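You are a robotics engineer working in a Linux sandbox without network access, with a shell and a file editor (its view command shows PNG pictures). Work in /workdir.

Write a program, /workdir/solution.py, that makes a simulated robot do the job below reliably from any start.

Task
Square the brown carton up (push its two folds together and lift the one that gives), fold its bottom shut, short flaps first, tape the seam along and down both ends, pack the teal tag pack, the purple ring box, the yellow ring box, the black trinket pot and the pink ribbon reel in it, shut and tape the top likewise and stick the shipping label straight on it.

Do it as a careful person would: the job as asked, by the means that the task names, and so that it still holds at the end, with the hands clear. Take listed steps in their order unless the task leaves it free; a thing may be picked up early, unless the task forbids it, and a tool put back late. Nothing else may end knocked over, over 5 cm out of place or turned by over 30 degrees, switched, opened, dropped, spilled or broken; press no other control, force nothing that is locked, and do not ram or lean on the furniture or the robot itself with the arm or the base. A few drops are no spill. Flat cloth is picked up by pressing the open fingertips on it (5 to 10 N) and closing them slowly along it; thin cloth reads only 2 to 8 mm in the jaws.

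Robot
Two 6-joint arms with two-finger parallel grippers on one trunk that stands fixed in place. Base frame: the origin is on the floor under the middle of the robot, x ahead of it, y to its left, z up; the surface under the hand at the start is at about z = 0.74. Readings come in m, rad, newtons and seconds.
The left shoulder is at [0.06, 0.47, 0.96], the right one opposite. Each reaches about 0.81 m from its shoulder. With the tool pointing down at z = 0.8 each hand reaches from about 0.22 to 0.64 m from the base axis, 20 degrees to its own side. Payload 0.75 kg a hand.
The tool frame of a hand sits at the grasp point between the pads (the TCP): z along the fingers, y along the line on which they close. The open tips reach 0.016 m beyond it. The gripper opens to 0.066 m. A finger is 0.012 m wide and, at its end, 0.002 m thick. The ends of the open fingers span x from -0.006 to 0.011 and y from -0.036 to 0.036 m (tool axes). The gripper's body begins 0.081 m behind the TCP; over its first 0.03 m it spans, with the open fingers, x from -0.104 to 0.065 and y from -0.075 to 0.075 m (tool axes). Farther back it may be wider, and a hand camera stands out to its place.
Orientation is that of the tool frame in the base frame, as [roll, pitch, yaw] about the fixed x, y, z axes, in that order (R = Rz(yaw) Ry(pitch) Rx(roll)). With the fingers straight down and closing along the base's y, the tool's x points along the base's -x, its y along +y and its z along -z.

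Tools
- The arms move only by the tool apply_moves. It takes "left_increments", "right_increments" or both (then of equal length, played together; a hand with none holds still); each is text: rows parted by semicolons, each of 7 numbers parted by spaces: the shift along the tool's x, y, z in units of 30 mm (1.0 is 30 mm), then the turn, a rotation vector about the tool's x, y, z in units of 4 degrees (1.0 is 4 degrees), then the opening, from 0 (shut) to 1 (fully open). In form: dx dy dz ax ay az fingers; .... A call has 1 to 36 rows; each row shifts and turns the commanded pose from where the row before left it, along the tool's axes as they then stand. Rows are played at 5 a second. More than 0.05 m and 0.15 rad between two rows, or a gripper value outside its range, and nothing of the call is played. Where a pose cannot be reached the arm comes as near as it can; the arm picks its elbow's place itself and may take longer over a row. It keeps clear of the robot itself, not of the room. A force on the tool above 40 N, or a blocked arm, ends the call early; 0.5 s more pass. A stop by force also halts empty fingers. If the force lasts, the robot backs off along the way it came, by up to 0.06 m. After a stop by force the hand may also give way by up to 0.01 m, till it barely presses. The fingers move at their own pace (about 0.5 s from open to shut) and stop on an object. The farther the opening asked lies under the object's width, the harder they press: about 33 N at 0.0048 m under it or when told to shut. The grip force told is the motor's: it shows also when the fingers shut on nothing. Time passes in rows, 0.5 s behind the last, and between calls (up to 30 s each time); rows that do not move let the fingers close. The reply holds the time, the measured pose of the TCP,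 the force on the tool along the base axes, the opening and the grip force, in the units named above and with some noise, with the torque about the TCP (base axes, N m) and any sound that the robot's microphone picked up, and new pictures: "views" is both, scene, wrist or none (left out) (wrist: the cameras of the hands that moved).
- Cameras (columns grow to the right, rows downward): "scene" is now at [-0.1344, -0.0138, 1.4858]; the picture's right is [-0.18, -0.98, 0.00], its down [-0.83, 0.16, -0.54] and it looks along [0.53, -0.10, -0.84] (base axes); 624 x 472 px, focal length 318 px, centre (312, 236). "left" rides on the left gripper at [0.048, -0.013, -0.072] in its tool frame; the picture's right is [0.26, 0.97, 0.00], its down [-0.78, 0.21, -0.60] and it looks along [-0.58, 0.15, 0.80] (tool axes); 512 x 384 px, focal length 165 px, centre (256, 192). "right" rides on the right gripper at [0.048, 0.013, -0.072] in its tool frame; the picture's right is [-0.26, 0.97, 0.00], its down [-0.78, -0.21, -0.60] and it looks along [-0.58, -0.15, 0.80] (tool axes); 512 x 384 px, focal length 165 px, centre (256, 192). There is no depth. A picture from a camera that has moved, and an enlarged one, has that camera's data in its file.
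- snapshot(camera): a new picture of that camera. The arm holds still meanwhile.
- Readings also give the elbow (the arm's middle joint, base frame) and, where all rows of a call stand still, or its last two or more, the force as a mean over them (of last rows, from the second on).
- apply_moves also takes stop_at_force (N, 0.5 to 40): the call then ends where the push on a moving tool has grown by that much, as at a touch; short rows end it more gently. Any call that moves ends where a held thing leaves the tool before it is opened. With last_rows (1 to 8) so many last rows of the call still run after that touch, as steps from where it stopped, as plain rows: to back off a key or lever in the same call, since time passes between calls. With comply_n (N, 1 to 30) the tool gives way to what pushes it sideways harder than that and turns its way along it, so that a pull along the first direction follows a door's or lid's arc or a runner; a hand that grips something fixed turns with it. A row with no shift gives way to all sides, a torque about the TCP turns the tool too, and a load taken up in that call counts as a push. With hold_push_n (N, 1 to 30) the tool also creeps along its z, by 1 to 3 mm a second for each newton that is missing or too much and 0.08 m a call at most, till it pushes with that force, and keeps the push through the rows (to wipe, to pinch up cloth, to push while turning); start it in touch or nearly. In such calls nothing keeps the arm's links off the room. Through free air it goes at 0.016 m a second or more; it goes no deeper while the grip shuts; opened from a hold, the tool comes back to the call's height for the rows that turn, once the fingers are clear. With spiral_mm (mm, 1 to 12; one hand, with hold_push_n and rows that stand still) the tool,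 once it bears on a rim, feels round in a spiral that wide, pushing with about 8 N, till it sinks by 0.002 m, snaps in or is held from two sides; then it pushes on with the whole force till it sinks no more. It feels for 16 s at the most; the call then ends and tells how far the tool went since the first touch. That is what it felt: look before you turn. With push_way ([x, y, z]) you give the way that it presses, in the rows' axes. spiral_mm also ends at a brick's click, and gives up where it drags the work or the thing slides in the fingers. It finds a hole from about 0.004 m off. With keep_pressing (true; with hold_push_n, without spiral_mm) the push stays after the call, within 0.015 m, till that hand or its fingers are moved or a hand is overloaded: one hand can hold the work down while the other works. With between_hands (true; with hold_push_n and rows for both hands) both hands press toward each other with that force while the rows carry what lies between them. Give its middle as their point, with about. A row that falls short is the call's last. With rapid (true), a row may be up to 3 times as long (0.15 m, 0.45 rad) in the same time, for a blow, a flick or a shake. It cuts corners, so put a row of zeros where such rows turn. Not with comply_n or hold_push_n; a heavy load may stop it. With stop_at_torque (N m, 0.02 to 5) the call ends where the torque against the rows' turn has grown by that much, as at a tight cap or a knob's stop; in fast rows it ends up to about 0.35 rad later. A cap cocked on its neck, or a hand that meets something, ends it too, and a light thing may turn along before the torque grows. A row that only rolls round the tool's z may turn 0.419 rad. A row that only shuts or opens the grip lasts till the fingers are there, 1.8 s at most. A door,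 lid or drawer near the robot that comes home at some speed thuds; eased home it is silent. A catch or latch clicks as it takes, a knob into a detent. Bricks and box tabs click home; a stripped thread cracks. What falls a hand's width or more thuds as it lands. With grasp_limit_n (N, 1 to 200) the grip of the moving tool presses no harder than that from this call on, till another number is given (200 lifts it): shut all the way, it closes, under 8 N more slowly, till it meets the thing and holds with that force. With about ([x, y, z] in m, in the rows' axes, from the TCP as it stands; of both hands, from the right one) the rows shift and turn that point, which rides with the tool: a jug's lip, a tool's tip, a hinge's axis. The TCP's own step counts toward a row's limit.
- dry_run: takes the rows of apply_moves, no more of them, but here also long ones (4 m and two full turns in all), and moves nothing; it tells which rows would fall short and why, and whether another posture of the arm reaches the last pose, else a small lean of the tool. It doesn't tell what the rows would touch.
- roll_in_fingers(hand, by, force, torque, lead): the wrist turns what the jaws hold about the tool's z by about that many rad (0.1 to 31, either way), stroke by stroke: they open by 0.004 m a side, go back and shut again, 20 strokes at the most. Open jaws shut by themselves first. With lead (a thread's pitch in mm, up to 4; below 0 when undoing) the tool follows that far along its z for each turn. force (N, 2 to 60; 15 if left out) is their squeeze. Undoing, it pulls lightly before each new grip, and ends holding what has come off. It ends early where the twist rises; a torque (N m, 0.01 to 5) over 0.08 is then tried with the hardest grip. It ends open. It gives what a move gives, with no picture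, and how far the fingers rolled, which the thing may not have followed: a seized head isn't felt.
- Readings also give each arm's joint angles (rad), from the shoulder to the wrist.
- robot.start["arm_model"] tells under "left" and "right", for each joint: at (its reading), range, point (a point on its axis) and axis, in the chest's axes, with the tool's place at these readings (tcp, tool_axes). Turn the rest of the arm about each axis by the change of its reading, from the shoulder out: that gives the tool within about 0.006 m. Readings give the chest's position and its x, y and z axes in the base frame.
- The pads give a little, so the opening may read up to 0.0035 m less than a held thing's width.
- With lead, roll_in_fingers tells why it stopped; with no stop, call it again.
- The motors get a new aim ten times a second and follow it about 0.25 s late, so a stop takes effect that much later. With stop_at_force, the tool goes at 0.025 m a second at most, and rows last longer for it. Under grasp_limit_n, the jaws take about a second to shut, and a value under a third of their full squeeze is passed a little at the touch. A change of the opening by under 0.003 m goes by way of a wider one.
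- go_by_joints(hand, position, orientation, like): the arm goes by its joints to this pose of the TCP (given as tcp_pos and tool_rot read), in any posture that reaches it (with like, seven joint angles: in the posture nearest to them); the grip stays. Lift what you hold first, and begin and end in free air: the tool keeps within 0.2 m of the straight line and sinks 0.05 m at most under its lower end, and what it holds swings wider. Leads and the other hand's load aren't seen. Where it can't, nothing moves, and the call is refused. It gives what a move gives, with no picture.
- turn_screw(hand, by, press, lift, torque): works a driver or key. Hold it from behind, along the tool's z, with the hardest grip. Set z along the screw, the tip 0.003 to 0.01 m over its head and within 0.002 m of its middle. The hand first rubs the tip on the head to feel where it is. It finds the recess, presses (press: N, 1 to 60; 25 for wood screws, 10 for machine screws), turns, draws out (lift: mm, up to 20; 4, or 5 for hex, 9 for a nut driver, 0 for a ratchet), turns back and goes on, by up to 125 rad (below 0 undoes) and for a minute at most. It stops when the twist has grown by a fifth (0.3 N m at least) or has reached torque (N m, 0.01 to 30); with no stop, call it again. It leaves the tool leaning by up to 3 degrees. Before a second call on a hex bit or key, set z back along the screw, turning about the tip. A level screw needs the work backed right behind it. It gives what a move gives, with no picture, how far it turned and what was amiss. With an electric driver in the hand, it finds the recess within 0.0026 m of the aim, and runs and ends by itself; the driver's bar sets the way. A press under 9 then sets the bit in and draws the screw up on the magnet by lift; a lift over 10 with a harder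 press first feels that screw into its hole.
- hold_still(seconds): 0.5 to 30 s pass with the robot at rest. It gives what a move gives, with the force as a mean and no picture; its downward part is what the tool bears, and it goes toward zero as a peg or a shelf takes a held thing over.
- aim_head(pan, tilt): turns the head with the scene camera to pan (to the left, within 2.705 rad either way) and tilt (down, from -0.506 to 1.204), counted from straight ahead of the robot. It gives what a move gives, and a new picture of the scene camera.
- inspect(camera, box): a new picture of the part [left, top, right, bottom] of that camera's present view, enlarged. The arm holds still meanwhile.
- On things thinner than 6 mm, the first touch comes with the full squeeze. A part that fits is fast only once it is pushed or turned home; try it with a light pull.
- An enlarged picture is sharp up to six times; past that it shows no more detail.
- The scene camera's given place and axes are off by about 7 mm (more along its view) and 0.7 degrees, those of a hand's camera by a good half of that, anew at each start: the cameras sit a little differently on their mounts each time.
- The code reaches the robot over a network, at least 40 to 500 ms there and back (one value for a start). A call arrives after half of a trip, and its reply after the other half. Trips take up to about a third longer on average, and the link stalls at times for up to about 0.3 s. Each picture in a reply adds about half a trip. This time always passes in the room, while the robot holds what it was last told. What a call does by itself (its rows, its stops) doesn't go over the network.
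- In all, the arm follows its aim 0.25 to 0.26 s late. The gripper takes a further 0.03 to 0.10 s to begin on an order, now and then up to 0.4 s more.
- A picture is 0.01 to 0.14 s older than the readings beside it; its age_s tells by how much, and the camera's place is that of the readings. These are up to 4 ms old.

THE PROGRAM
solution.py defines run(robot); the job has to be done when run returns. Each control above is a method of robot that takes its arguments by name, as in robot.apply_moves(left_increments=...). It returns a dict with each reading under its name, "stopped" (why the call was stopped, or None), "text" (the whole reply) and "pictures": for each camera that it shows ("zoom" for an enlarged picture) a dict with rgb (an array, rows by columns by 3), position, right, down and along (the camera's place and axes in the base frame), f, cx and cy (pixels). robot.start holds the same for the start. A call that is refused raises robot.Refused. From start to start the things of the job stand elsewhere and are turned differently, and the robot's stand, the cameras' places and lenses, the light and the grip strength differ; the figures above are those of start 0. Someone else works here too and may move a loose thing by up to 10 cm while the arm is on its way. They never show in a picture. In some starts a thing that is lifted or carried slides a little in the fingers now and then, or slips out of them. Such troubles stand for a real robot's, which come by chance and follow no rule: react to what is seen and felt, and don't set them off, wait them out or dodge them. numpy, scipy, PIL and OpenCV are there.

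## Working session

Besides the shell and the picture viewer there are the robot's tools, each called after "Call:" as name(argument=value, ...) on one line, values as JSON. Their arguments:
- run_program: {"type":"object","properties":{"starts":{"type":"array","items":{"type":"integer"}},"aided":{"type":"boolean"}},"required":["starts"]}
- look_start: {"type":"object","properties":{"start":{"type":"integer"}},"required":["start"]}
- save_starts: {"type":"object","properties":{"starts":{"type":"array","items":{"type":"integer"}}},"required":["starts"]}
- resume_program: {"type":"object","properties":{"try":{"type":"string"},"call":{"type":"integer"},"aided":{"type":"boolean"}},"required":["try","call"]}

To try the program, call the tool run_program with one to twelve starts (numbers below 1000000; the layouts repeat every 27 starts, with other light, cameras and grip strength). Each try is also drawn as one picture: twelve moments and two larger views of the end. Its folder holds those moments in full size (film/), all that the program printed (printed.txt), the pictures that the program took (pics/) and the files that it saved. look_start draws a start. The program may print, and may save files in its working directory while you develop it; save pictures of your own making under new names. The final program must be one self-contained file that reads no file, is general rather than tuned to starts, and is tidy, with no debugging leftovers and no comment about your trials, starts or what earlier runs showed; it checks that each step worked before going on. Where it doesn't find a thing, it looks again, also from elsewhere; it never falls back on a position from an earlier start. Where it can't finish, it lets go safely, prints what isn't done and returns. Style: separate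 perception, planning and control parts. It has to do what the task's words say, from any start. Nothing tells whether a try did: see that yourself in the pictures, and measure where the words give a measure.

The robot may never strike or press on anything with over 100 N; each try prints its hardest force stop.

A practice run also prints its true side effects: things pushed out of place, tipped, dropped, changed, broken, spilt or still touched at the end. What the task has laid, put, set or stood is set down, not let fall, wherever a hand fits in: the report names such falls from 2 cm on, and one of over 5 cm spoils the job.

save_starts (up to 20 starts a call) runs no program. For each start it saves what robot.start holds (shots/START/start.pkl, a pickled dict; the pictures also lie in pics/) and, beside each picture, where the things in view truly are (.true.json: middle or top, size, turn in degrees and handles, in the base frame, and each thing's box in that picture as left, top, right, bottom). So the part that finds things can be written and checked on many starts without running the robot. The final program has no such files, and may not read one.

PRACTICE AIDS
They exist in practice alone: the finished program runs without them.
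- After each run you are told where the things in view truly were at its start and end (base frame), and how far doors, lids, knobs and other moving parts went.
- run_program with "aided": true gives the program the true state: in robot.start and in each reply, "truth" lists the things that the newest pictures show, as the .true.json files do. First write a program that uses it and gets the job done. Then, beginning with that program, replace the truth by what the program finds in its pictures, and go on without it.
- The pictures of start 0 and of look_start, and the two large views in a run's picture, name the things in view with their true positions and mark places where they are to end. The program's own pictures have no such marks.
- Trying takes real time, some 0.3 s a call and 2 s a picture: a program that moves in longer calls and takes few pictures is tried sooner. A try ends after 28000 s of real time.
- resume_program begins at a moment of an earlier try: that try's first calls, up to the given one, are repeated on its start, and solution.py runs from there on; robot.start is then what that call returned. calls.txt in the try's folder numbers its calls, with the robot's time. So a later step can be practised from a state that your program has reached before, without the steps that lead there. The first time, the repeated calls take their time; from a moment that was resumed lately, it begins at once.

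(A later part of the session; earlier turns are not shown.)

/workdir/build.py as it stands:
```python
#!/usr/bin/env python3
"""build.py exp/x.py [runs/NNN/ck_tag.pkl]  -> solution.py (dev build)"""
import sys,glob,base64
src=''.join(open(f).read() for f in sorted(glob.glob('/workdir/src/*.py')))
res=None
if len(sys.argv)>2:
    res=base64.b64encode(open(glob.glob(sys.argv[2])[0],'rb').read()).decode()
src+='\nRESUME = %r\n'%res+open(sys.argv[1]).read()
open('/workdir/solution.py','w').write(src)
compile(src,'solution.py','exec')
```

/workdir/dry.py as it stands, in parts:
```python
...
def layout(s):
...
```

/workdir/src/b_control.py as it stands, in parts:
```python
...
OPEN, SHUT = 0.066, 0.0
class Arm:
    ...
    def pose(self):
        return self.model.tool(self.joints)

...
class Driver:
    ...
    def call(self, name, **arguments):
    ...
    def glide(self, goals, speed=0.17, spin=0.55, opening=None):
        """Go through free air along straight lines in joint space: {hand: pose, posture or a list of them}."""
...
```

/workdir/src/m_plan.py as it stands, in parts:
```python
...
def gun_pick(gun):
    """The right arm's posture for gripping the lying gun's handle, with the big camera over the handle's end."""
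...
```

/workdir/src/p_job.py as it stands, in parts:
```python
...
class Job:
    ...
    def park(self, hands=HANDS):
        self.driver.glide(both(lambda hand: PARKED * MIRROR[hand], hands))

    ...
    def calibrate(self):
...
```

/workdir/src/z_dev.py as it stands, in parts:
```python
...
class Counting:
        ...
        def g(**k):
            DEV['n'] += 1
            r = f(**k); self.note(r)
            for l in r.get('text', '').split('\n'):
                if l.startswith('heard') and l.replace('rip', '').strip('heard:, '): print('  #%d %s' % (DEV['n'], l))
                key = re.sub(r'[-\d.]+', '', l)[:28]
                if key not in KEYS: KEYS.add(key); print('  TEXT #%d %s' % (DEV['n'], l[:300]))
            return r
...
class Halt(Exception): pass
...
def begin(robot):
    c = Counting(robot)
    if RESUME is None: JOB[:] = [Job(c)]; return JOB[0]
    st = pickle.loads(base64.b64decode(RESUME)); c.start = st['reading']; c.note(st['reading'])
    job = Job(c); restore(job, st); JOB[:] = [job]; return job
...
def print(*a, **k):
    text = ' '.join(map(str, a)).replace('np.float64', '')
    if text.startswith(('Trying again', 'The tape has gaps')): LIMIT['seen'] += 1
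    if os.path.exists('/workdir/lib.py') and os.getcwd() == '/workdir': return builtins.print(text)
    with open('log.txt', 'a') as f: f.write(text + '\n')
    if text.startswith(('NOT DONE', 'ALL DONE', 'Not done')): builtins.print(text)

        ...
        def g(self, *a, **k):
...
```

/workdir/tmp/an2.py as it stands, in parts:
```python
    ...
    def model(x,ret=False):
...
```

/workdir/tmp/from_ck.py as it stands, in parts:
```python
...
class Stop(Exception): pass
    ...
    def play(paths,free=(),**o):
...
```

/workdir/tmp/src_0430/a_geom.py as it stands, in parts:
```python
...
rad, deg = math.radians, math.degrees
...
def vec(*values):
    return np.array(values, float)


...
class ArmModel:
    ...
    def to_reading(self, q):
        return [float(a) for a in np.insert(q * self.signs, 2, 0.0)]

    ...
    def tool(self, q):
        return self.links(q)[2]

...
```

```bash
cd /workdir; cat tmp/from_ck.py; cat exp/to12.py; ls tmp/*.py | tr '\n' ' '
```

```text
import sys; sys.path.insert(0,'/workdir')
from dry import *
def job_at(path):
    job=Job(FakeRobot()); restore(job,pickle.load(open('/workdir/runs/'+path+'.pkl','rb'))); DEV['pics']=False
    return job
class Stop(Exception): pass
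def watch(job,n=1,verbose=True):
    d=job.driver; c=[0]
    def play(paths,free=(),**o):
        N=max(map(len,paths.values()))
        for k in range(N):
            out=[]
            for h,p in paths.items():
                a=d.arms[h]; a.posture,a.opening,a.push=p[min(k,len(p)-1)]; a.read_joints=a.posture-a.offsets
                O=outline(a.opening); v,i=near(job.carton.figure,a.aim.at(O)); out.append('%s %s %s %3d %s'%(h[0],np.degrees(a.posture).round().astype(int),a.aim.p.round(3),v*1000,part_of(O[i])))
            if verbose and (k%2==0 or k==N-1): sys.stdout.write('%d %s\n'%(k,' | '.join(out)))
        c[0]+=1
        if c[0]>=n: raise Stop()
    d.play=play
def run(robot):
    carry_on(begin(robot), 12, troubles=4)
tmp/a1.py tmp/an1.py tmp/an2.py tmp/an3.py tmp/an4.py tmp/an5.py tmp/an6.py tmp/an7.py tmp/ba.py tmp/c.py tmp/design.py tmp/e1.py tmp/ed.py tmp/from_ck.py tmp/g1.py tmp/gh.py tmp/gh2.py tmp/rep.py tmp/seeall.py tmp/sq.py tmp/t.py tmp/v1.py tmp/v2.py tmp/v3.py tmp/v4.py tmp/v5.py tmp/v6.py tmp/v7.py tmp/v8.py tmp/v9.py 
```

```bash
cd /workdir && cat > exp/cross.py <<'EOF'
def run(robot):
    job = begin(robot); d = job.driver
    job.calibrate()
    rng = np.random.default_rng(1)
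    bases = [('left', vec(-0.25, 0, 2.2, .25, 0, .8)), ('left', vec(-0.15, -.11, 1.91, .9, 0, -.9)), ('right', vec(-0.12, -.27, 2.09, -.99, 0, .72)),
             ('right', vec(0.1, -.1, 2.1, 0.3, 0, -2.0))]
    def joints(hand, q):
        arm = d.arms[hand]; told = q - arm.offsets + arm.lead; pose = arm.model.tool(told)
        r = d.call('go_by_joints', hand=hand, position=[float(v) for v in pose.p], orientation=[float(v) for v in Rotation.from_matrix(pose.R).as_euler('xyz')], like=arm.model.to_reading(told))
        arm.posture, arm.command = q, pose
        return r
    def rows(hand, q):
        arm = d.arms[hand]; s = np.sign(q[4]); path = []
        for v in (-0.245, -0.105, 0.035, 0.175, 0.315, 0.35):
            p = q.copy(); p[4] = s * v; path.append((p, OPEN, np.zeros(3)))
        d.play({hand: path})
        return d.reading
    for method in (joints, rows):
        for hand, base in bases:
            for k in range(3):
                q = base + rng.normal(0, 0.08, 6) * (1, 0.5, 0.5, 3, 0, 3); q[4] = 0.35
                try:
                    d.glide({hand: q})
                    for v in (-0.35, 0.35):
                        q = q.copy(); q[4] = v; t = d.reading['time']
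                        r = method(hand, q)
                        print(method.__name__, hand, v, 'dt %.1f' % (r['time'] - t), (d.arms[hand].joints - q).round(3), 'lag %.3f' % d.arms[hand].lag, 'SHORT' if 'out of reach' in r['text'] else '', r['stopped'])
                except Trouble as e: print(method.__name__, hand, 'TROUBLE', e)
            try: job.park([hand])
            except Trouble as e: print('park', e)
    print('ALL DONE')
EOF
./build.py exp/cross.py
```

```text
(no output)
```

Call:
run_program(starts=[3], aided=true)

```text
start 3: the program ran to its end; ended at 228 s after 109 calls; force stops 0; side effects: none; picture: runs/081_start3/film.png
truly, at the start (base frame, m): brown carton middle [0.469, -0.17, 0.742], turned -78.0 degrees; teal tag pack middle [0.344, 0.036, 0.76], turned -179.0 degrees; brown carton inside top [0.43, -0.178, 0.818], turned -78.0 degrees; purple ring box middle [0.39, 0.208, 0.768], turned -179.0 degrees; yellow ring box middle [0.29, 0.206, 0.768], turned -179.0 degrees; black trinket pot middle [0.392, 0.121, 0.771], turned -179.0 degrees; pink ribbon reel middle [0.292, 0.119, 0.761], turned -179.0 degrees; shipping label middle [0.584, 0.111, 0.815], turned -96.0 degrees; black work board middle [0.342, 0.122, 0.744], turned -179.0 degrees; brown carton left bottom flap middle [0.383, -0.152, 0.748], turned to 0.0 degrees (shut 90.0, open 0.0); brown carton front bottom flap middle [0.387, -0.187, 0.742], turned to 0.0 degrees (shut 90.0, open 0.0); brown carton left wall middle [0.461, -0.135, 0.748], turned to 2.0 degrees (shut 90.0, open 0.0); label feeder middle [0.61, 0.108, 0.777], turned -96.0 degrees; brown carton back bottom flap middle [0.418, -0.334, 0.751], turned to 0.0 degrees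 (shut 90.0, open 0.0); yellow t-shirt middle [0.586, 0.299, 0.773]; brown carton left top flap middle [0.54, -0.119, 0.748], turned to 0.0 degrees (shut 90.0, open 0.0)
truly, at the end (base frame, m): brown carton middle [0.469, -0.17, 0.742], turned -78.0 degrees; teal tag pack middle [0.344, 0.036, 0.76], turned -179.0 degrees; brown carton inside top [0.43, -0.178, 0.818], turned -78.0 degrees; purple ring box middle [0.39, 0.208, 0.768], turned -179.0 degrees; yellow ring box middle [0.29, 0.206, 0.768], turned -179.0 degrees; black trinket pot middle [0.392, 0.121, 0.771], turned -179.0 degrees; pink ribbon reel middle [0.292, 0.119, 0.761], turned -179.0 degrees; shipping label middle [0.584, 0.111, 0.815], turned -96.0 degrees; brown carton right bottom flap middle [0.429, -0.367, 0.744], turned to -0.0 degrees (shut 90.0, open 0.0); brown carton back bottom flap middle [0.418, -0.334, 0.751], turned to 0.0 degrees (shut 90.0, open 0.0); red tape gun middle [0.482, -0.508, 0.769], turned 7.0 degrees; brown carton back wall middle [0.5, -0.316, 0.751], turned to 178.0 degrees (shut 90.0, open 0.0); yellow t-shirt middle [0.586, 0.299, 0.773]
truly, parts that move: brown carton left bottom flap turns from 90 (shut) to 0 (open) degrees: 0 at the start, 0 to 0 on the way, 0 at the end; brown carton front bottom flap turns from 90 (shut) to 0 (open) degrees: 0 at the start, 0 to 0 on the way, 0 at the end; brown carton left wall turns from 90 (shut) to 0 (open) degrees: 2 at the start, 2 to 2 on the way, 2 at the end; brown carton back bottom flap turns from 90 (shut) to 0 (open) degrees: 0 at the start, 0 to 0 on the way, 0 at the end; brown carton left top flap turns from 90 (shut) to 0 (open) degrees: 0 at the start, 0 to 0 on the way, 0 at the end; brown carton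 front top flap turns from 90 (shut) to 0 (open) degrees: 0 at the start, 0 to 0 on the way, 0 at the end; brown carton back wall turns from 90 (shut) to 0 (open) degrees: 178 at the start, 178 to 178 on the way, 178 at the end; brown carton back top flap turns from 90 (shut) to 0 (open) degrees: 0 at the start, 0 to 0 on the way, 0 at the end
ALL DONE
```

```bash
cd /workdir && grep -v TEXT runs/081_start3/log.txt | cut -c1-200 | grep -E "^(joints|rows|park)"; grep TEXT runs/081_start3/log.txt | tail -5 | cut -c1-250
```

```text
joints left -0.35 dt 1.8 [ 0.002  0.016 -0.005  0.004  0.009  0.   ] lag 0.008  None
joints left 0.35 dt 1.9 [ 0.     0.016 -0.005 -0.005 -0.007  0.012] lag 0.005  None
joints left -0.35 dt 1.8 [-0.002  0.009  0.006 -0.002  0.007  0.012] lag 0.008  None
joints left 0.35 dt 1.8 [-0.002  0.008  0.006  0.    -0.004  0.016] lag 0.005  None
joints left -0.35 dt 1.8 [-0.002  0.011  0.007 -0.01   0.005  0.007] lag 0.009  None
joints left 0.35 dt 1.8 [-0.002  0.01   0.005  0.002 -0.005 -0.004] lag 0.006  None
joints left -0.35 dt 1.8 [-0.003  0.028 -0.003 -0.012  0.01   0.009] lag 0.015  None
joints left 0.35 dt 1.8 [-0.003  0.028 -0.003 -0.003 -0.005 -0.003] lag 0.013  None
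joints left -0.35 dt 1.9 [-0.001  0.009  0.004  0.002  0.003 -0.01 ] lag 0.008  None
joints left 0.35 dt 1.8 [-0.001  0.007  0.004  0.002 -0.004 -0.015] lag 0.005  None
joints left -0.35 dt 1.8 [0.001 0.016 0.007 0.015 0.005 0.002] lag 0.013  None
joints left 0.35 dt 1.8 [ 0.001  0.018  0.005 -0.003 -0.007  0.012] lag 0.012  None
joints right -0.35 dt 1.8 [-0.002  0.016  0.004 -0.017  0.004  0.013] lag 0.011  None
joints right 0.35 dt 1.8 [ 0.001  0.018  0.004  0.007 -0.003 -0.008] lag 0.010  None
joints right -0.35 dt 1.8 [ 0.002  0.015  0.01  -0.014  0.011  0.014] lag 0.014  None
joints right 0.35 dt 1.8 [ 0.002  0.016  0.008  0.014  0.001 -0.014] lag 0.012  None
joints right -0.35 dt 1.8 [ 0.003  0.017  0.014  0.001  0.008 -0.001] lag 0.015  None
joints right 0.35 dt 1.8 [ 0.005  0.017  0.014  0.002 -0.005  0.   ] lag 0.014  None
joints right -0.35 dt 1.8 [ 0.005  0.017 -0.001  0.017  0.013 -0.018] lag 0.011  None
joints right 0.35 dt 1.8 [ 0.005  0.017 -0.001 -0.013 -0.01   0.007] lag 0.006  None
joints right -0.35 dt 1.8 [-0.001  0.017  0.007 -0.006  0.004 -0.002] lag 0.013  None
joints right 0.35 dt 1.8 [-0.003  0.017  0.007 -0.007 -0.006 -0.007] lag 0.010  None
joints right -0.35 dt 1.8 [-0.001  0.019  0.008 -0.007  0.004  0.02 ] lag 0.014  None
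joints right 0.35 dt 1.8 [ 0.001  0.019  0.008  0.003 -0.005  0.004] lag 0.011  None
rows left -0.35 dt 2.1 [-0.003  0.003 -0.008  0.001 -0.    -0.003] lag 0.003  None
rows left 0.35 dt 2.1 [-0.001 -0.007 -0.008 -0.024  0.002  0.021] lag 0.006  None
rows left -0.35 dt 2.1 [ 0.004 -0.006 -0.009  0.017  0.01  -0.02 ] lag 0.005  None
rows left 0.35 dt 2.0 [ 0.002 -0.006 -0.011 -0.009  0.005  0.004] lag 0.007  None
rows left -0.35 dt 2.0 [ 0.003 -0.006  0.007  0.015 -0.007 -0.   ] lag 0.002  None
rows left 0.35 dt 1.8 [ 0.006 -0.009  0.021  0.099 -0.37  -0.079] lag 0.066 SHORT None
rows left -0.35 dt 2.2 [ 0.003  0.002 -0.007  0.003  0.007 -0.   ] lag 0.003  None
rows left 0.35 dt 2.0 [ 0.003  0.002 -0.007 -0.009 -0.009  0.016] lag 0.003  None
rows left -0.35 dt 2.1 [ 0.004 -0.002  0.006  0.022 -0.005 -0.011] lag 0.003  None
rows left 0.35 dt 2.0 [-0.    -0.002  0.006 -0.008 -0.005  0.02 ] lag 0.003  None
rows left -0.35 dt 2.2 [ 0.003  0.005  0.002 -0.001 -0.009  0.005] lag 0.003  None
rows left 0.35 dt 1.8 [ 0.003  0.005  0.001  0.087 -0.363 -0.079] lag 0.070 SHORT None
park a move ended early: the arm did not follow
rows right -0.35 dt 2.2 [-0.006 -0.003 -0.007 -0.031 -0.003  0.033] lag 0.004  None
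rows right 0.35 dt 2.5 [-0.006 -0.003 -0.012 -0.017 -0.008  0.017] lag 0.009  None
rows right -0.35 dt 2.0 [ 0.005 -0.013  0.016  0.027  0.002 -0.03 ] lag 0.004  None
rows right 0.35 dt 2.2 [ 0.008 -0.016  0.016  0.028  0.013 -0.027] lag 0.007  None
rows right -0.35 dt 2.1 [-0.004  0.011  0.001  0.011  0.004 -0.012] lag 0.007  None
rows right 0.35 dt 2.0 [-0.008  0.011 -0.001  0.016 -0.013 -0.018] lag 0.005  None
rows right -0.35 dt 2.0 [ 0.003 -0.005  0.004 -0.015 -0.001  0.015] lag 0.003  None
rows right 0.35 dt 2.1 [ 0.003 -0.007  0.004 -0.029  0.004  0.031] lag 0.002  None
rows right -0.35 dt 2.1 [ 0.008  0.008  0.001  0.01   0.001 -0.008] lag 0.006  None
rows right 0.35 dt 2.2 [ 0.008  0.01   0.001 -0.009 -0.003  0.013] lag 0.005  None
rows right -0.35 dt 2.0 [ 0.001 -0.004  0.001  0.004 -0.005 -0.005] lag 0.003  None
rows right 0.35 dt 2.1 [ 0.003 -0.004 -0.004 -0.026 -0.006  0.021] lag 0.004  None
  TEXT #3 left_mean force: [3.18, -3.5, -0.17]
  TEXT #3 right_mean force: [0.2, 0.59, 1.81]
  TEXT #4 taken
  TEXT #27 5.83 times; it has an f, cx and cy of its own
  TEXT #78 left hand out of reach, approached as far as the arm can: row 3 (row 3: the arm can't take that pose from this posture; short by 0.006 m and 0.035 rad)
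```

```bash
cd /workdir && cat dry.py | cut -c1-220; cat tmp/rep.py; ls shots | tr '\n' ' '
```

```text
"""offline kinematic run of the Job with stubbed eyes; prints the tightest clearances per action"""
from lib import *
import json,glob,sys,inspect
def layout(s):
    T={}
    for f in glob.glob('/workdir/shots/%d/pics/*.true.json'%s):
        t=json.load(open(f)); t=t if isinstance(t,list) else t.get('things',t); T.update({o['name']:o for o in t})
    for f in glob.glob('/workdir/runs/066_start%d/truth.pkl'%s): T.update(pickle.load(open(f,'rb')))
    L={}; o=T['black work board']; L['board']=level(*o['centre'][:2],rad(o['yaw']))
    edge=min(L['board'].at(BOARD_HALF*(a,b,0))[1] for a in (-1,1) for b in (-1,1)); L['edge']=edge
    o=T['shipping label']; L['label']=level(*o['centre'][:2],rad(o['yaw']+90),.815)
    o=T.get('red tape gun'); L['gun']=level(*o['centre'][:2],rad(o['yaw']))@Pose(vec(.142,-.051,0)+HUB) if o else level(*{3:(.501,-.495),5:(.52,-.423),7:(.578,-.412),8:(.501,-.419),9:(.551,-.433),13:(.527,-.517)}[s],0)
    yaw=rad(T['brown carton inside']['yaw']); c=vec(*T['brown carton']['centre']) if 'brown carton' in T else vec(*T['brown carton back wall']['centre'])-.15*heading(yaw)
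    L['carton']=Carton('lying',*c[:2],yaw,2)
    L['goods']={g.name:level(*T[g.name]['centre'][:2],rad(T[g.name]['yaw']+90),.748) for g in GOODS}
    return L
CARDF=Figure(panels=[(vec(.61,-.4,.74),vec(.15,0,.26),.7*Y)])
class FakeRobot:
    Refused=RuntimeError
    start={'left_joint angles':[0.916,0.349,0,1.272,0,1.541,0.915],'right_joint angles':[0.726,0.199,0,1.442,0,1.52,0.721],'left_gripper_width':.066,'right_gripper_width':.066,'left_ft_force':[0,0,0],'right_ft_force':[0,
def outline(op):
    w=np.array([[a,b,z] for a in (-.03,.03) for b in (-.03,.03) for z in (-.15,-.19,-.23)]); return np.r_[hand_outline(op),w]
def part_of(p): return 'finger' if p[2]>-.06 else 'wrist' if p[2]<-.14 else 'd405' if p[0]<-.06 else 'cube' if p[0]>.035 else 'rail'
def near(F,P):
    corner,a,b=F.panels.transpose(1,0,2); off=P[:,None]-corner
    for side in (a,b): off=off-side*np.clip((off*side).sum(2)/(side*side).sum(1),0,1)[...,None]
    d=np.linalg.norm(off,axis=2).min(1); return d.min(),d.argmin()
def dry(L,last=99,first=0,limit=.012,verbose=False):
    g=globals(); job=Job(FakeRobot()); d=job.driver; W={}; clock=[0]
    job.board,job.places,job.label,job.gun,job.goods,job.carton=L['board'],Places(L['board']),L['label'],L['gun'],dict(L['goods']),L['carton']
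    def rec(action,key,v,lim,info=''):
        if v<lim and v<W.get((action,key),(9,))[0]: W[action,key]=(v,info)
    def play(paths,free=(),**o):
        st=[f for f in inspect.stack(0) if f.filename.endswith('p_job.py') or f.filename.endswith('n_gun.py')]; names=[f.function for f in st]
        action='/'.join(n for n in names[::-1] if n not in ('persist','<lambda>','seal','square_up','pack','turn_over','open_top','close','roll','press','lay','fly','<genexpr>','shape'))+':%s'%job.carton.stance[:4]
        gliding=inspect.stack(0)[1].function=='glide'; n=max(map(len,paths.values())); clock[0]+=.2*n+1
        held=[f.frame.f_locals.get('good') for f in st if f.function in ('take','hand_on','put_in')]
        obs={'goods':sum([x.body.placed(job.goods[x.name]) for x in GOODS if x.name in job.goods and x not in held],Figure.block(vec(5,5,5),vec(6,6,6))),'feeder':FEEDER.placed(job.label),'card':Figure(panels=[(vec(.62,L[
        if job.roller is None and not set(names)&{'take_gun','put_gun_back'}: obs['gun']=GUN.figure.placed(job.gun)
        if gliding: obs['carton']=job.carton.figure
        for k in range(n):
            for h,p in paths.items():
                a=d.arms[h]; a.posture,a.opening,a.push=p[min(k,len(p)-1)]; a.read_joints=a.posture.copy(); a.width=.022 if job.roller is not None or 'take_gun' in names else a.opening
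            O={h:outline(a.opening) for h,a in d.arms.items()}; P={h:a.aim.at(O[h]) for h,a in d.arms.items()}
            for h in paths:
                q=d.arms[h].posture; M=ARMS[h]
                rec(action,h[0]+' joint',M.margin(q),.08,np.degrees(q).round()); rec(action,h[0]+' span',.606-np.linalg.norm(M.links(q)[1]-M.shoulder),.012)
                if not gliding: rec(action,h[0]+' q4',abs(q[4]),.2)
                for nme,F in obs.items():
                    v,i=near(F,P[h]); rec(action,h[0]+' '+nme,v,limit,part_of(O[h][i])+' line%d'%st[0].lineno)
                m=O[h][:,2]<-.06; rec(action,h[0]+' table',P[h][m,2].min()-TABLE,limit)
                if h=='right' and job.roller is not None:
                    G=GUN_FIGURE.placed(d.right.aim@job.roller.hold); pts=G.points(G.stations(.015))
                    for nme,F in obs.items(): rec(action,'GUN '+nme,near(F,pts)[0],limit)
            if job.roller is not None:
                G=GUN_FIGURE.placed(d.right.aim@job.roller.hold); pts=G.points(G.stations(.015))
                rec(action,'GUN left',spatial.distance.cdist(pts,P['left']).min(),2*limit,'line%d'%st[0].lineno)
            rec(action,'hands',spatial.distance.cdist(P['left'],P['right']).min(),limit,'line%d'%st[0].lineno)
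        d.heard='heard: rip, snap' if 'lay' in names else ''
        if not gliding:
            F=job.carton.figure; pts=F.points(F.stations(.015))
            for nme in ('goods','feeder','card','gun'):
                if nme in obs and 'shape' not in names: rec(action,'CARTON '+nme,near(obs[nme],pts)[0],limit)
    d.play=play; d.call=lambda *a,**k:None
    job.snap=job.mark=job.show=job.told=job.check_pinch=job.check_grip=lambda *a,**k:None
    job.eyes.zoom=job.eyes.look=job.eyes.refit=lambda *a,**k:None
    def fc(p,gs,*a): clock[0]+=4; return gs[0],1.
    import lib; Roller.told_roll=lambda *a:None
    ns=Job.seal.__globals__; ns.update(find_carton=fc,carton_now=lambda p,c:c,tape_share=lambda *a:1,gun_in_hand=lambda p,t:(GUN_HELD,1.),print=lambda *a,**k:(verbose or str(a[0]).startswith(('Try','With'))) and sys.stdo
    def tf(s,p,c,r,floor=None):
        if s is not LABEL: return (job.gun if s is GUN else job.goods[s.name]),1.
        if np.linalg.norm(c-job.label.p)<.02: return job.label,float(d.left.opening>0)
        return job.carton.mouth@LABEL_SPOT,float(job.rubbed)
    Thing.find=tf; Good.is_at=lambda *a:True
    for a in d.arms.values(): a.posture=a.read_joints=PARKED*MIRROR[a.hand]
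    if first>=6: job.carton=Carton('upright',0,0,0,90,-55,-30,-55,-35).at(job.places.packing)
    if first>=11: job.goods={}
    if first>=12: job.carton=Carton('upright',0,0,0,90,90,90,90,90).at(job.places.closing['upright'])
    for name,step,rounds in job.steps()[max(2,first):last+1]:
        if not job.persist(step,min(rounds,9)): print('NOT DONE',name); break
    return W,clock[0],job
def report(starts,**k):
    A={}
    for s in starts:
        L=layout(s) if isinstance(s,int) else s; s=L.get('name',s); W,t,_=dry(L,**k); print(s,'edge %.3f t %.0f'%(L['edge'],t))
        for key,(v,i) in W.items(): A.setdefault(key,[]).append((v,s,i))
    for key,l in A.items():
        l.sort(key=lambda x:x[0]); print(*key,'%.3f'%l[0][0],l[0][2],'starts',[x[1] for x in l])
def moved(L,dy,dx=0,name=None):
    L=dict(L); v=vec(dx,dy,0); L['board']=L['board'].shifted(v); L['goods']={k:f.shifted(v) for k,f in L['goods'].items()}; L['edge']+=dy; L['gun']=L['gun'].shifted(dy*Y); L['label']=L['label'].shifted(dy*Y); L['carton']
EXTRA={14:lambda:moved(layout(11),-.076,name=14),15:lambda:moved(layout(3),-.008,.09,name=15)}
import sys; sys.path.insert(0,'/workdir')
from dry import *
a=sys.argv[1:]; first,last=map(int,a[0].split('-')) if '-' in a[0] else (0,int(a[0])); report([EXTRA[int(x)]() if int(x) in EXTRA else int(x) for x in a[1:]],last=last,first=first)
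0 1 10 11 12 13 2 3 4 5 6 7 8 9 
```

```bash
cd /workdir && nproc && ./py <<'EOF'
from dry import *
for s in range(14):
    L=layout(s); g=L['gun']; print(s,'edge %.3f'%L['edge'],'board x %.3f'%L['board'].p[0],'gun %.3f %.3f rel %.3f yaw %.0f'%(g.p[0],g.p[1],g.p[1]-L['edge'],deg(g.yaw)),'label',L['label'].p[:2].round(3),'carton %.3f %.3f %.0f'%(L['carton'].x,L['carton'].y-L['edge'],deg(L['carton'].yaw)), 'q', np.degrees(gun_pick(g)).round())
EOF
time python3 tmp/rep.py 2 0 1 2 3 4 5 6 7 8 9 10 11 12 13 2>&1 | cut -c1-200
```

```text
2
0 edge 0.012 board x 0.404 gun 0.535 -0.536 rel -0.548 yaw 0 label [0.627 0.111] carton 0.386 -0.164 -96 q [-18.  24. 133. 134.  15.  29.]
1 edge 0.058 board x 0.447 gun 0.570 -0.431 rel -0.489 yaw -3 label [0.657 0.11 ] carton 0.441 -0.169 -62 q [   4.   25.  127. -135.    5.  -38.]
2 edge 0.024 board x 0.381 gun 0.520 -0.503 rel -0.527 yaw -5 label [0.59  0.075] carton 0.458 -0.186 -116 q [ -9.  20. 134. 131.   2.  45.]
3 edge -0.005 board x 0.342 gun 0.501 -0.495 rel -0.490 yaw 0 label [0.584 0.111] carton 0.469 -0.165 -78 q [-11.  19. 138. 132.   7.  38.]
4 edge 0.108 board x 0.410 gun 0.515 -0.430 rel -0.538 yaw 2 label [0.644 0.182] carton 0.434 -0.172 -61 q [  2.  20. 135. 165.   1.  15.]
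5 edge 0.112 board x 0.404 gun 0.520 -0.423 rel -0.535 yaw 0 label [0.597 0.226] carton 0.475 -0.155 -119 q [   4.   20.  134. -130.    2.  -47.]
6 edge 0.062 board x 0.454 gun 0.561 -0.485 rel -0.547 yaw 0 label [0.663 0.187] carton 0.469 -0.162 -80 q [ -7.  24. 128. 127.   5.  46.]
7 edge 0.112 board x 0.454 gun 0.578 -0.412 rel -0.524 yaw 0 label [0.66  0.194] carton 0.419 -0.164 -85 q [   6.   26.  125. -133.    4.  -43.]
8 edge 0.109 board x 0.400 gun 0.501 -0.419 rel -0.528 yaw 0 label [0.59  0.169] carton 0.396 -0.216 -109 q [   5.   18.  138. -132.    3.  -44.]
9 edge 0.112 board x 0.404 gun 0.551 -0.433 rel -0.545 yaw 0 label [0.637 0.219] carton 0.412 -0.154 -113 q [   2.   23.  128.  -68.    1. -110.]
10 edge 0.036 board x 0.332 gun 0.461 -0.585 rel -0.621 yaw 0 label [0.57  0.075] carton 0.370 -0.186 -64 q [-35.  20. 143. 124.  24.  24.]
11 edge 0.063 board x 0.368 gun 0.513 -0.538 rel -0.601 yaw 0 label [0.618 0.066] carton 0.394 -0.165 -71 q [-20.  22. 137. 137.  17.  25.]
12 edge 0.012 board x 0.404 gun 0.519 -0.516 rel -0.528 yaw 0 label [0.607 0.096] carton 0.424 -0.174 -105 q [-15.  21. 136. 137.  11.  30.]
13 edge 0.012 board x 0.404 gun 0.527 -0.517 rel -0.529 yaw 0 label [0.618 0.087] carton 0.471 -0.220 -88 q [-15.  22. 134. 134.  11.  33.]
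0 edge 0.012 t 197
1 edge 0.058 t 185
2 edge 0.024 t 217
3 edge -0.005 t 217
4 edge 0.108 t 184
5 edge 0.112 t 184
6 edge 0.062 t 184
7 edge 0.112 t 184
8 edge 0.109 t 185
9 edge 0.112 t 185
10 edge 0.036 t 198
11 edge 0.063 t 185
12 edge 0.012 t 197
13 edge 0.012 t 194
bend_flap:lyin r plate 0.009 rail line232 starts [0, 3, 4, 5, 7, 8, 9, 11, 12, 2, 6, 10, 1, 13]
shear/splay:upen l q4 0.181  starts [3, 0, 1, 2, 4, 5, 6, 7, 8, 9, 10, 11, 12, 13]
drag:lyin CARTON card 0.000  starts [1, 3, 6, 5, 4, 2]
drag:lyin CARTON gun 0.000  starts [13, 3]
bend_flap:lyin l joint 0.061 [-54.  64.  54. -29.  17.  36.] starts [3]
squeeze:lyin r gun 0.003 finger line269 starts [3]
squeeze:lyin l goods 0.006 cube line271 starts [11, 6]
drag:lyin l q4 0.197  starts [12]
drag:lyin l goods 0.010 cube line199 starts [12]
real	2m46.232s
user	2m46.246s
sys	0m0.170s
```

```bash
cd /workdir && grep -l "was blocked" runs/080_start*/log.txt; grep -n -B14 -A6 "Trying again, as a move ended early: stopped in row 5" runs/080_start5/log.txt | cut -c1-170; grep -n -B10 -A6 "Trying again.*was blocked" runs/080_start*/log.txt | cut -c1-200 | head -40; sed -n 276,292p runs/080_start5/calls.txt | tr '\n' ';'
```

```text
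runs/080_start11/log.txt
122-== step 5 call 257 t 565 
123-  SEE upright 0.393 -0.104 -1 sh92 fl [-1 -2 -1 -1] q0.65 | err [ 7. -3.  2.] bw=92
124-== step 5 call 265 t 591 
125-  SEE upright 0.394 -0.103 -0 sh92 fl [ -1 -30  -1 -40] q0.62 | err [ 8. -3.  2.] bw=92
126-  pinch [3.2, 3.7]
127-== step 5 call 280 t 630 
128-  SEE upright 0.366 -0.257 0 sh92 fl [-57 -30 -53 -39] q0.66 | err [ 7. -4.  2.] btf=-54 ltf=-30 bw=92 lw=88 bbf=90 lbf=90 rtf=-36
129-== step 6 call 281 t 630 
130-  teal [0.499 0.208 0.748] -0 q0.66 c0.37 err [ 9. -4.]
131-  SEE upright 0.366 -0.257 0 sh92 fl [-57 -30 -53 -39] q0.66 | err [ 7. -4.  2.] btf=-54 ltf=-30 bw=92 lw=88 bbf=90 lbf=90 rtf=-36
132-  teal [0.497 0.206 0.748] 0 q0.67 c0.00 err [ 7. -6.]
133-   off [-2. -2.  0.]
134-  TEXT #287 stops so far: 1, the hardest at 43 N
135-  TEXT #287 stopped in row 5 (left hand): the force on the tool passed its limit at 43 N (the readings are from after the stop); the commanded pose is now the measure
136:Trying again, as a move ended early: stopped in row 5 (left hand): the force on the tool passed its limit at 43 N (the readings are from after the stop); the commande
137-== step 6 call 288 t 649 
138-  teal [0.499 0.209 0.748] -1 q0.66 c0.37 err [ 9. -3.]
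139-  SEE upright 0.366 -0.257 0 sh92 fl [-57 -30 -53 -39] q0.66 | err [ 7. -4.  2.] btf=-54 ltf=-30 bw=92 lw=88 bbf=90 lbf=90 rtf=-36
140-  teal [0.497 0.206 0.748] 0 q0.68 c0.00 err [ 7. -6.]
141-   off [-1. -2.  0.]
142-== step 6 call 301 t 678 
runs/080_start11/log.txt-284-right_gripper_width: 0.0536
runs/080_start11/log.txt-285-right_grasp_force: 0.6
runs/080_start11/log.txt-286-right_joint angles: [0.897, 0.499, 0.0, 1.546, -0.283, 0.934, 1.15]
runs/080_start11/log.txt-287-right_elbow: [0.1811, -0.3164, 1.1928]
runs/080_start11/log.txt-288-right joints allow a turn about the tool's z of: [1.92, -4.189]
runs/080_start11/log.txt-289-chest position: [-0.0001, 0.0, 0.9598]
runs/080_start11/log.txt-290-chest axes: [[1.0, 0.0, 0.0], [0.0, 1.0, 0.0], [0.0, 0.0, 1.0]]
runs/080_start11/log.txt-291-head pan, tilt: [-0.122, 0.878]
runs/080_start11/log.txt-292-stops so far: 1
runs/080_start11/log.txt-293-stopped in row 19 (right hand): the arm was blocked (hand on something outside); the commanded pose is now the measured one
runs/080_start11/log.txt:294:Trying again, as a move ended early: stopped in row 19 (right hand): the arm was blocked (hand on something outside); the commanded pose is now the measured one.
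runs/080_start11/log.txt-295-== step 12 call 599 t 1296 
runs/080_start11/log.txt-296-  SEE upright 0.287 -0.122 -3 sh89 fl [ 6 99 69  9] q0.49 | err [-5.  3.  2.] bw=93 btf=90 ltf=90
runs/080_start11/log.txt-297-  shipping [ 0.29  -0.094  0.837] -2 q0.76 c0.21 err [-7.  3.]
runs/080_start11/log.txt-298-  [rubbed] l e[-1.  0. -2.] F[ 0. -0. -1.] w35.2 | r e[ 7. -6. -2.] F[3. 2. 3.] w19.6 ftf=90 ltf=90 btf=90 lw=87 rtf=90 fbf=90 lbf=90 bw=93
runs/080_start11/log.txt-299-   {'name': 'shipping label', 'centre': [0.288, -0.098, 0.835], 'size': [0.076, 0.114, 0.0], 'yaw': -92.0, 'tilt': 0, 'foot_top_z': [0.835, 0.836]} L [0.2222 0.5117 1.0274
runs/080_start11/log.txt-300-  [rubbed] l e[-1. -0. -2.] F[ 0. -0.  1.] w35.2 | r e[ 8. -4. -2.] F[5. 2. 4.] w53.7 ftf=90 ltf=90 btf=90 lw=87 rtf=90 fbf=90 lbf=90 bw=93
276 619.5 s apply_moves;277 620.9 s apply_moves;278 622.4 s apply_moves;279 623.7 s apply_moves;280 629.9 s apply_moves;281 630.0 s inspect;282 631.6 s inspect;283 632.0 s inspect;284 639.0 s apply_moves;285 640.1 s apply_moves;286 640.3 s snapshot;287 642.8 s apply_moves;288 648.7 s apply_moves;289 648.9 s inspect;290 649.4 s inspect;291 656.5 s apply_moves;292 657.6 s apply_moves;
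```

```bash
cd /workdir && for s in 5 3 10 11; do echo start $s; grep -B1 "   off" runs/080_start$s/log.txt | grep -v "^--" | paste - - | awk '{printf "%s q%s err(%s %s %s) off %s %s %s %s\n", $1, $7, $10,$11,$12,$(NF-3),$(NF-2),$(NF-1),$NF}' | tr '\n' '|' | cut -c1-900; echo; done; ls runs/080_start5/ | grep -E "^g028|^v028|^g029"
```

```text
start 5
teal qc0.00 err(7. -6.] off) off off [-2. -2. 0.]|teal qc0.00 err(7. -6.] off) off off [-1. -2. 0.]|teal q-1 err(err [6. 2.]) off off [-1. 5. 0.]|teal qq0.58 err([3. 0.] off) off off [-2. 6. 0.]|purple qc0.00 err(7. -4.] off) off [ 1. -2. 0.]|purple q-0 err(err [6. 2.]) off off [-1. 5. 0.]|purple qq0.57 err([4. 3.] off) off off [2. 9. 0.]|yellow qc0.00 err(6. -2.] off) off off [-2. 2. 0.]|yellow q-1 err(err [5. 4.]) off off [-2. 7. 0.]|yellow qq0.50 err([2. 1.] off) off off [-0. 5. 0.]|black qc0.00 err(7. -3.] off) off off [-2. -0. 0.]|black q0 err(err [6. 1.]) off off [-1. 3. 0.]|black qq0.50 err([3. 1.] off) off off [-0. 9. 0.]|pink qc0.00 err(7. -4.] off) off off [-2. -0. 0.]|pink q-0 err(err [7. 3.]) off off [-0. 6. 0.]|pink qq0.48 err([3. 1.] off) off off [1. 9. 0.]|

start 3
teal qc0.00 err(2. -4.] off) off off [-2. -2. 0.]|teal qq0.54 err([-2. -6.] off) off off [-1. -3. 0.]|purple qc0.00 err(3. -4.] off) off off [2. 1. 0.]|purple q-0 err(err [-0. -4.]) off [ 1. -2. 0.]|purple qq0.41 err([ 2. -2.]) off off [3. 0. 0.]|yellow qc0.00 err(3. -3.] off) off [ 1. -2. 0.]|yellow q-90 err(err [-1. -3.]) off off [0. 0. 0.]|yellow qq0.47 err([-2. -5.] off) off [ 1. -1. 0.]|black qc0.00 err(2. -1.] off) off off [2. 1. 0.]|black q-0 err(err [ 0.) off [ 2. -1. 0.]|black qq0.44 err([-3. -5.] off) off off [-1. 4. 0.]|pink qc0.00 err(3. -3.] off) off [ 2. -1. 0.]|pink qq0.48 err([-3. -4.] off) off off [-1. 2. 0.]|

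start 10
teal qc0.00 err(1. -1.] off) off [ 1. -0. 0.]|teal q-0 err(err [ 2.) off [ 1. -1. 0.]|teal qq0.54 err([ 1. -2.]) off off [-1. 0. 0.]|purple qc0.00 err(1. -4.] off) off off [-3. 1. 0.]|purple q-0 err(err [ 3.) off [ 2. -2. 0.]|purple qq0.49 err([ 1. -1.]) off [ 2. -0. 0.]|yellow qc0.00 err(2. -4.] off) off off [-3. 1. 0.]|yellow q0 err(err [ 2.) off [ 1. -0. 0.]|yellow qq0.53 err([ 1. -4.]) off [ 2. -2. 0.]|black qc0.00 err(2. -2.] off) off [ 0. -1. 0.]|black q0 err(err [ 1.) off [ 0. -1. 0.]|black qq0.46 err([-0. -3.] off) off off [-1. -0. 0.]|pink qc0.00 err(2. -2.] off) off off [-1. -2. 0.]|pink q-0 err(err [ 2.) off [ 1. -1. 0.]|pink qq0.52 err([ 1. -2.]) off off [1. 4. 0.]|

start 11
teal qc0.00 err(3.] off [0.) off off [0. 0. 0.]|teal q-0 err(err [-7. 1.]) off off [-1. -2. 0.]|teal qq0.47 err([-6. -1.] off) off off [-1. -4. 0.]|purple qc0.00 err(3.] off [-0.) off off [-0. 1. 0.]|purple q-1 err(err [-6. 3.]) off off [0. 1. 0.]|purple qq0.40 err([-4. 2.] off) off [ 3. -0. 0.]|yellow qc0.00 err(4.] off [-1.) off off [-1. 0. 0.]|yellow q-89 err(err [-5. 4.]) off off [-1. 2. 0.]|yellow qq0.49 err([-2. 1.] off) off off [4. 0. 0.]|black qc0.00 err(3.] off [0.) off off [0. 1. 0.]|black q0 err(err [-7. -1.]) off [ 0. -4. 0.]|black qq0.47 err([-7. -0.] off) off off [-2. -0. 0.]|pink qc0.00 err(3.] off [-0.) off off [-0. 0. 0.]|pink q-0 err(err [-4. 3.]) off off [2. 0. 0.]|pink qq0.50 err([-3. 4.] off) off off [2. 4. 0.]|

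g0286.pic
g0293.pic
v0281_74.jpg
v0282_75.jpg
v0283_76.jpg
v0286_77.jpg
v0289_78.jpg
```

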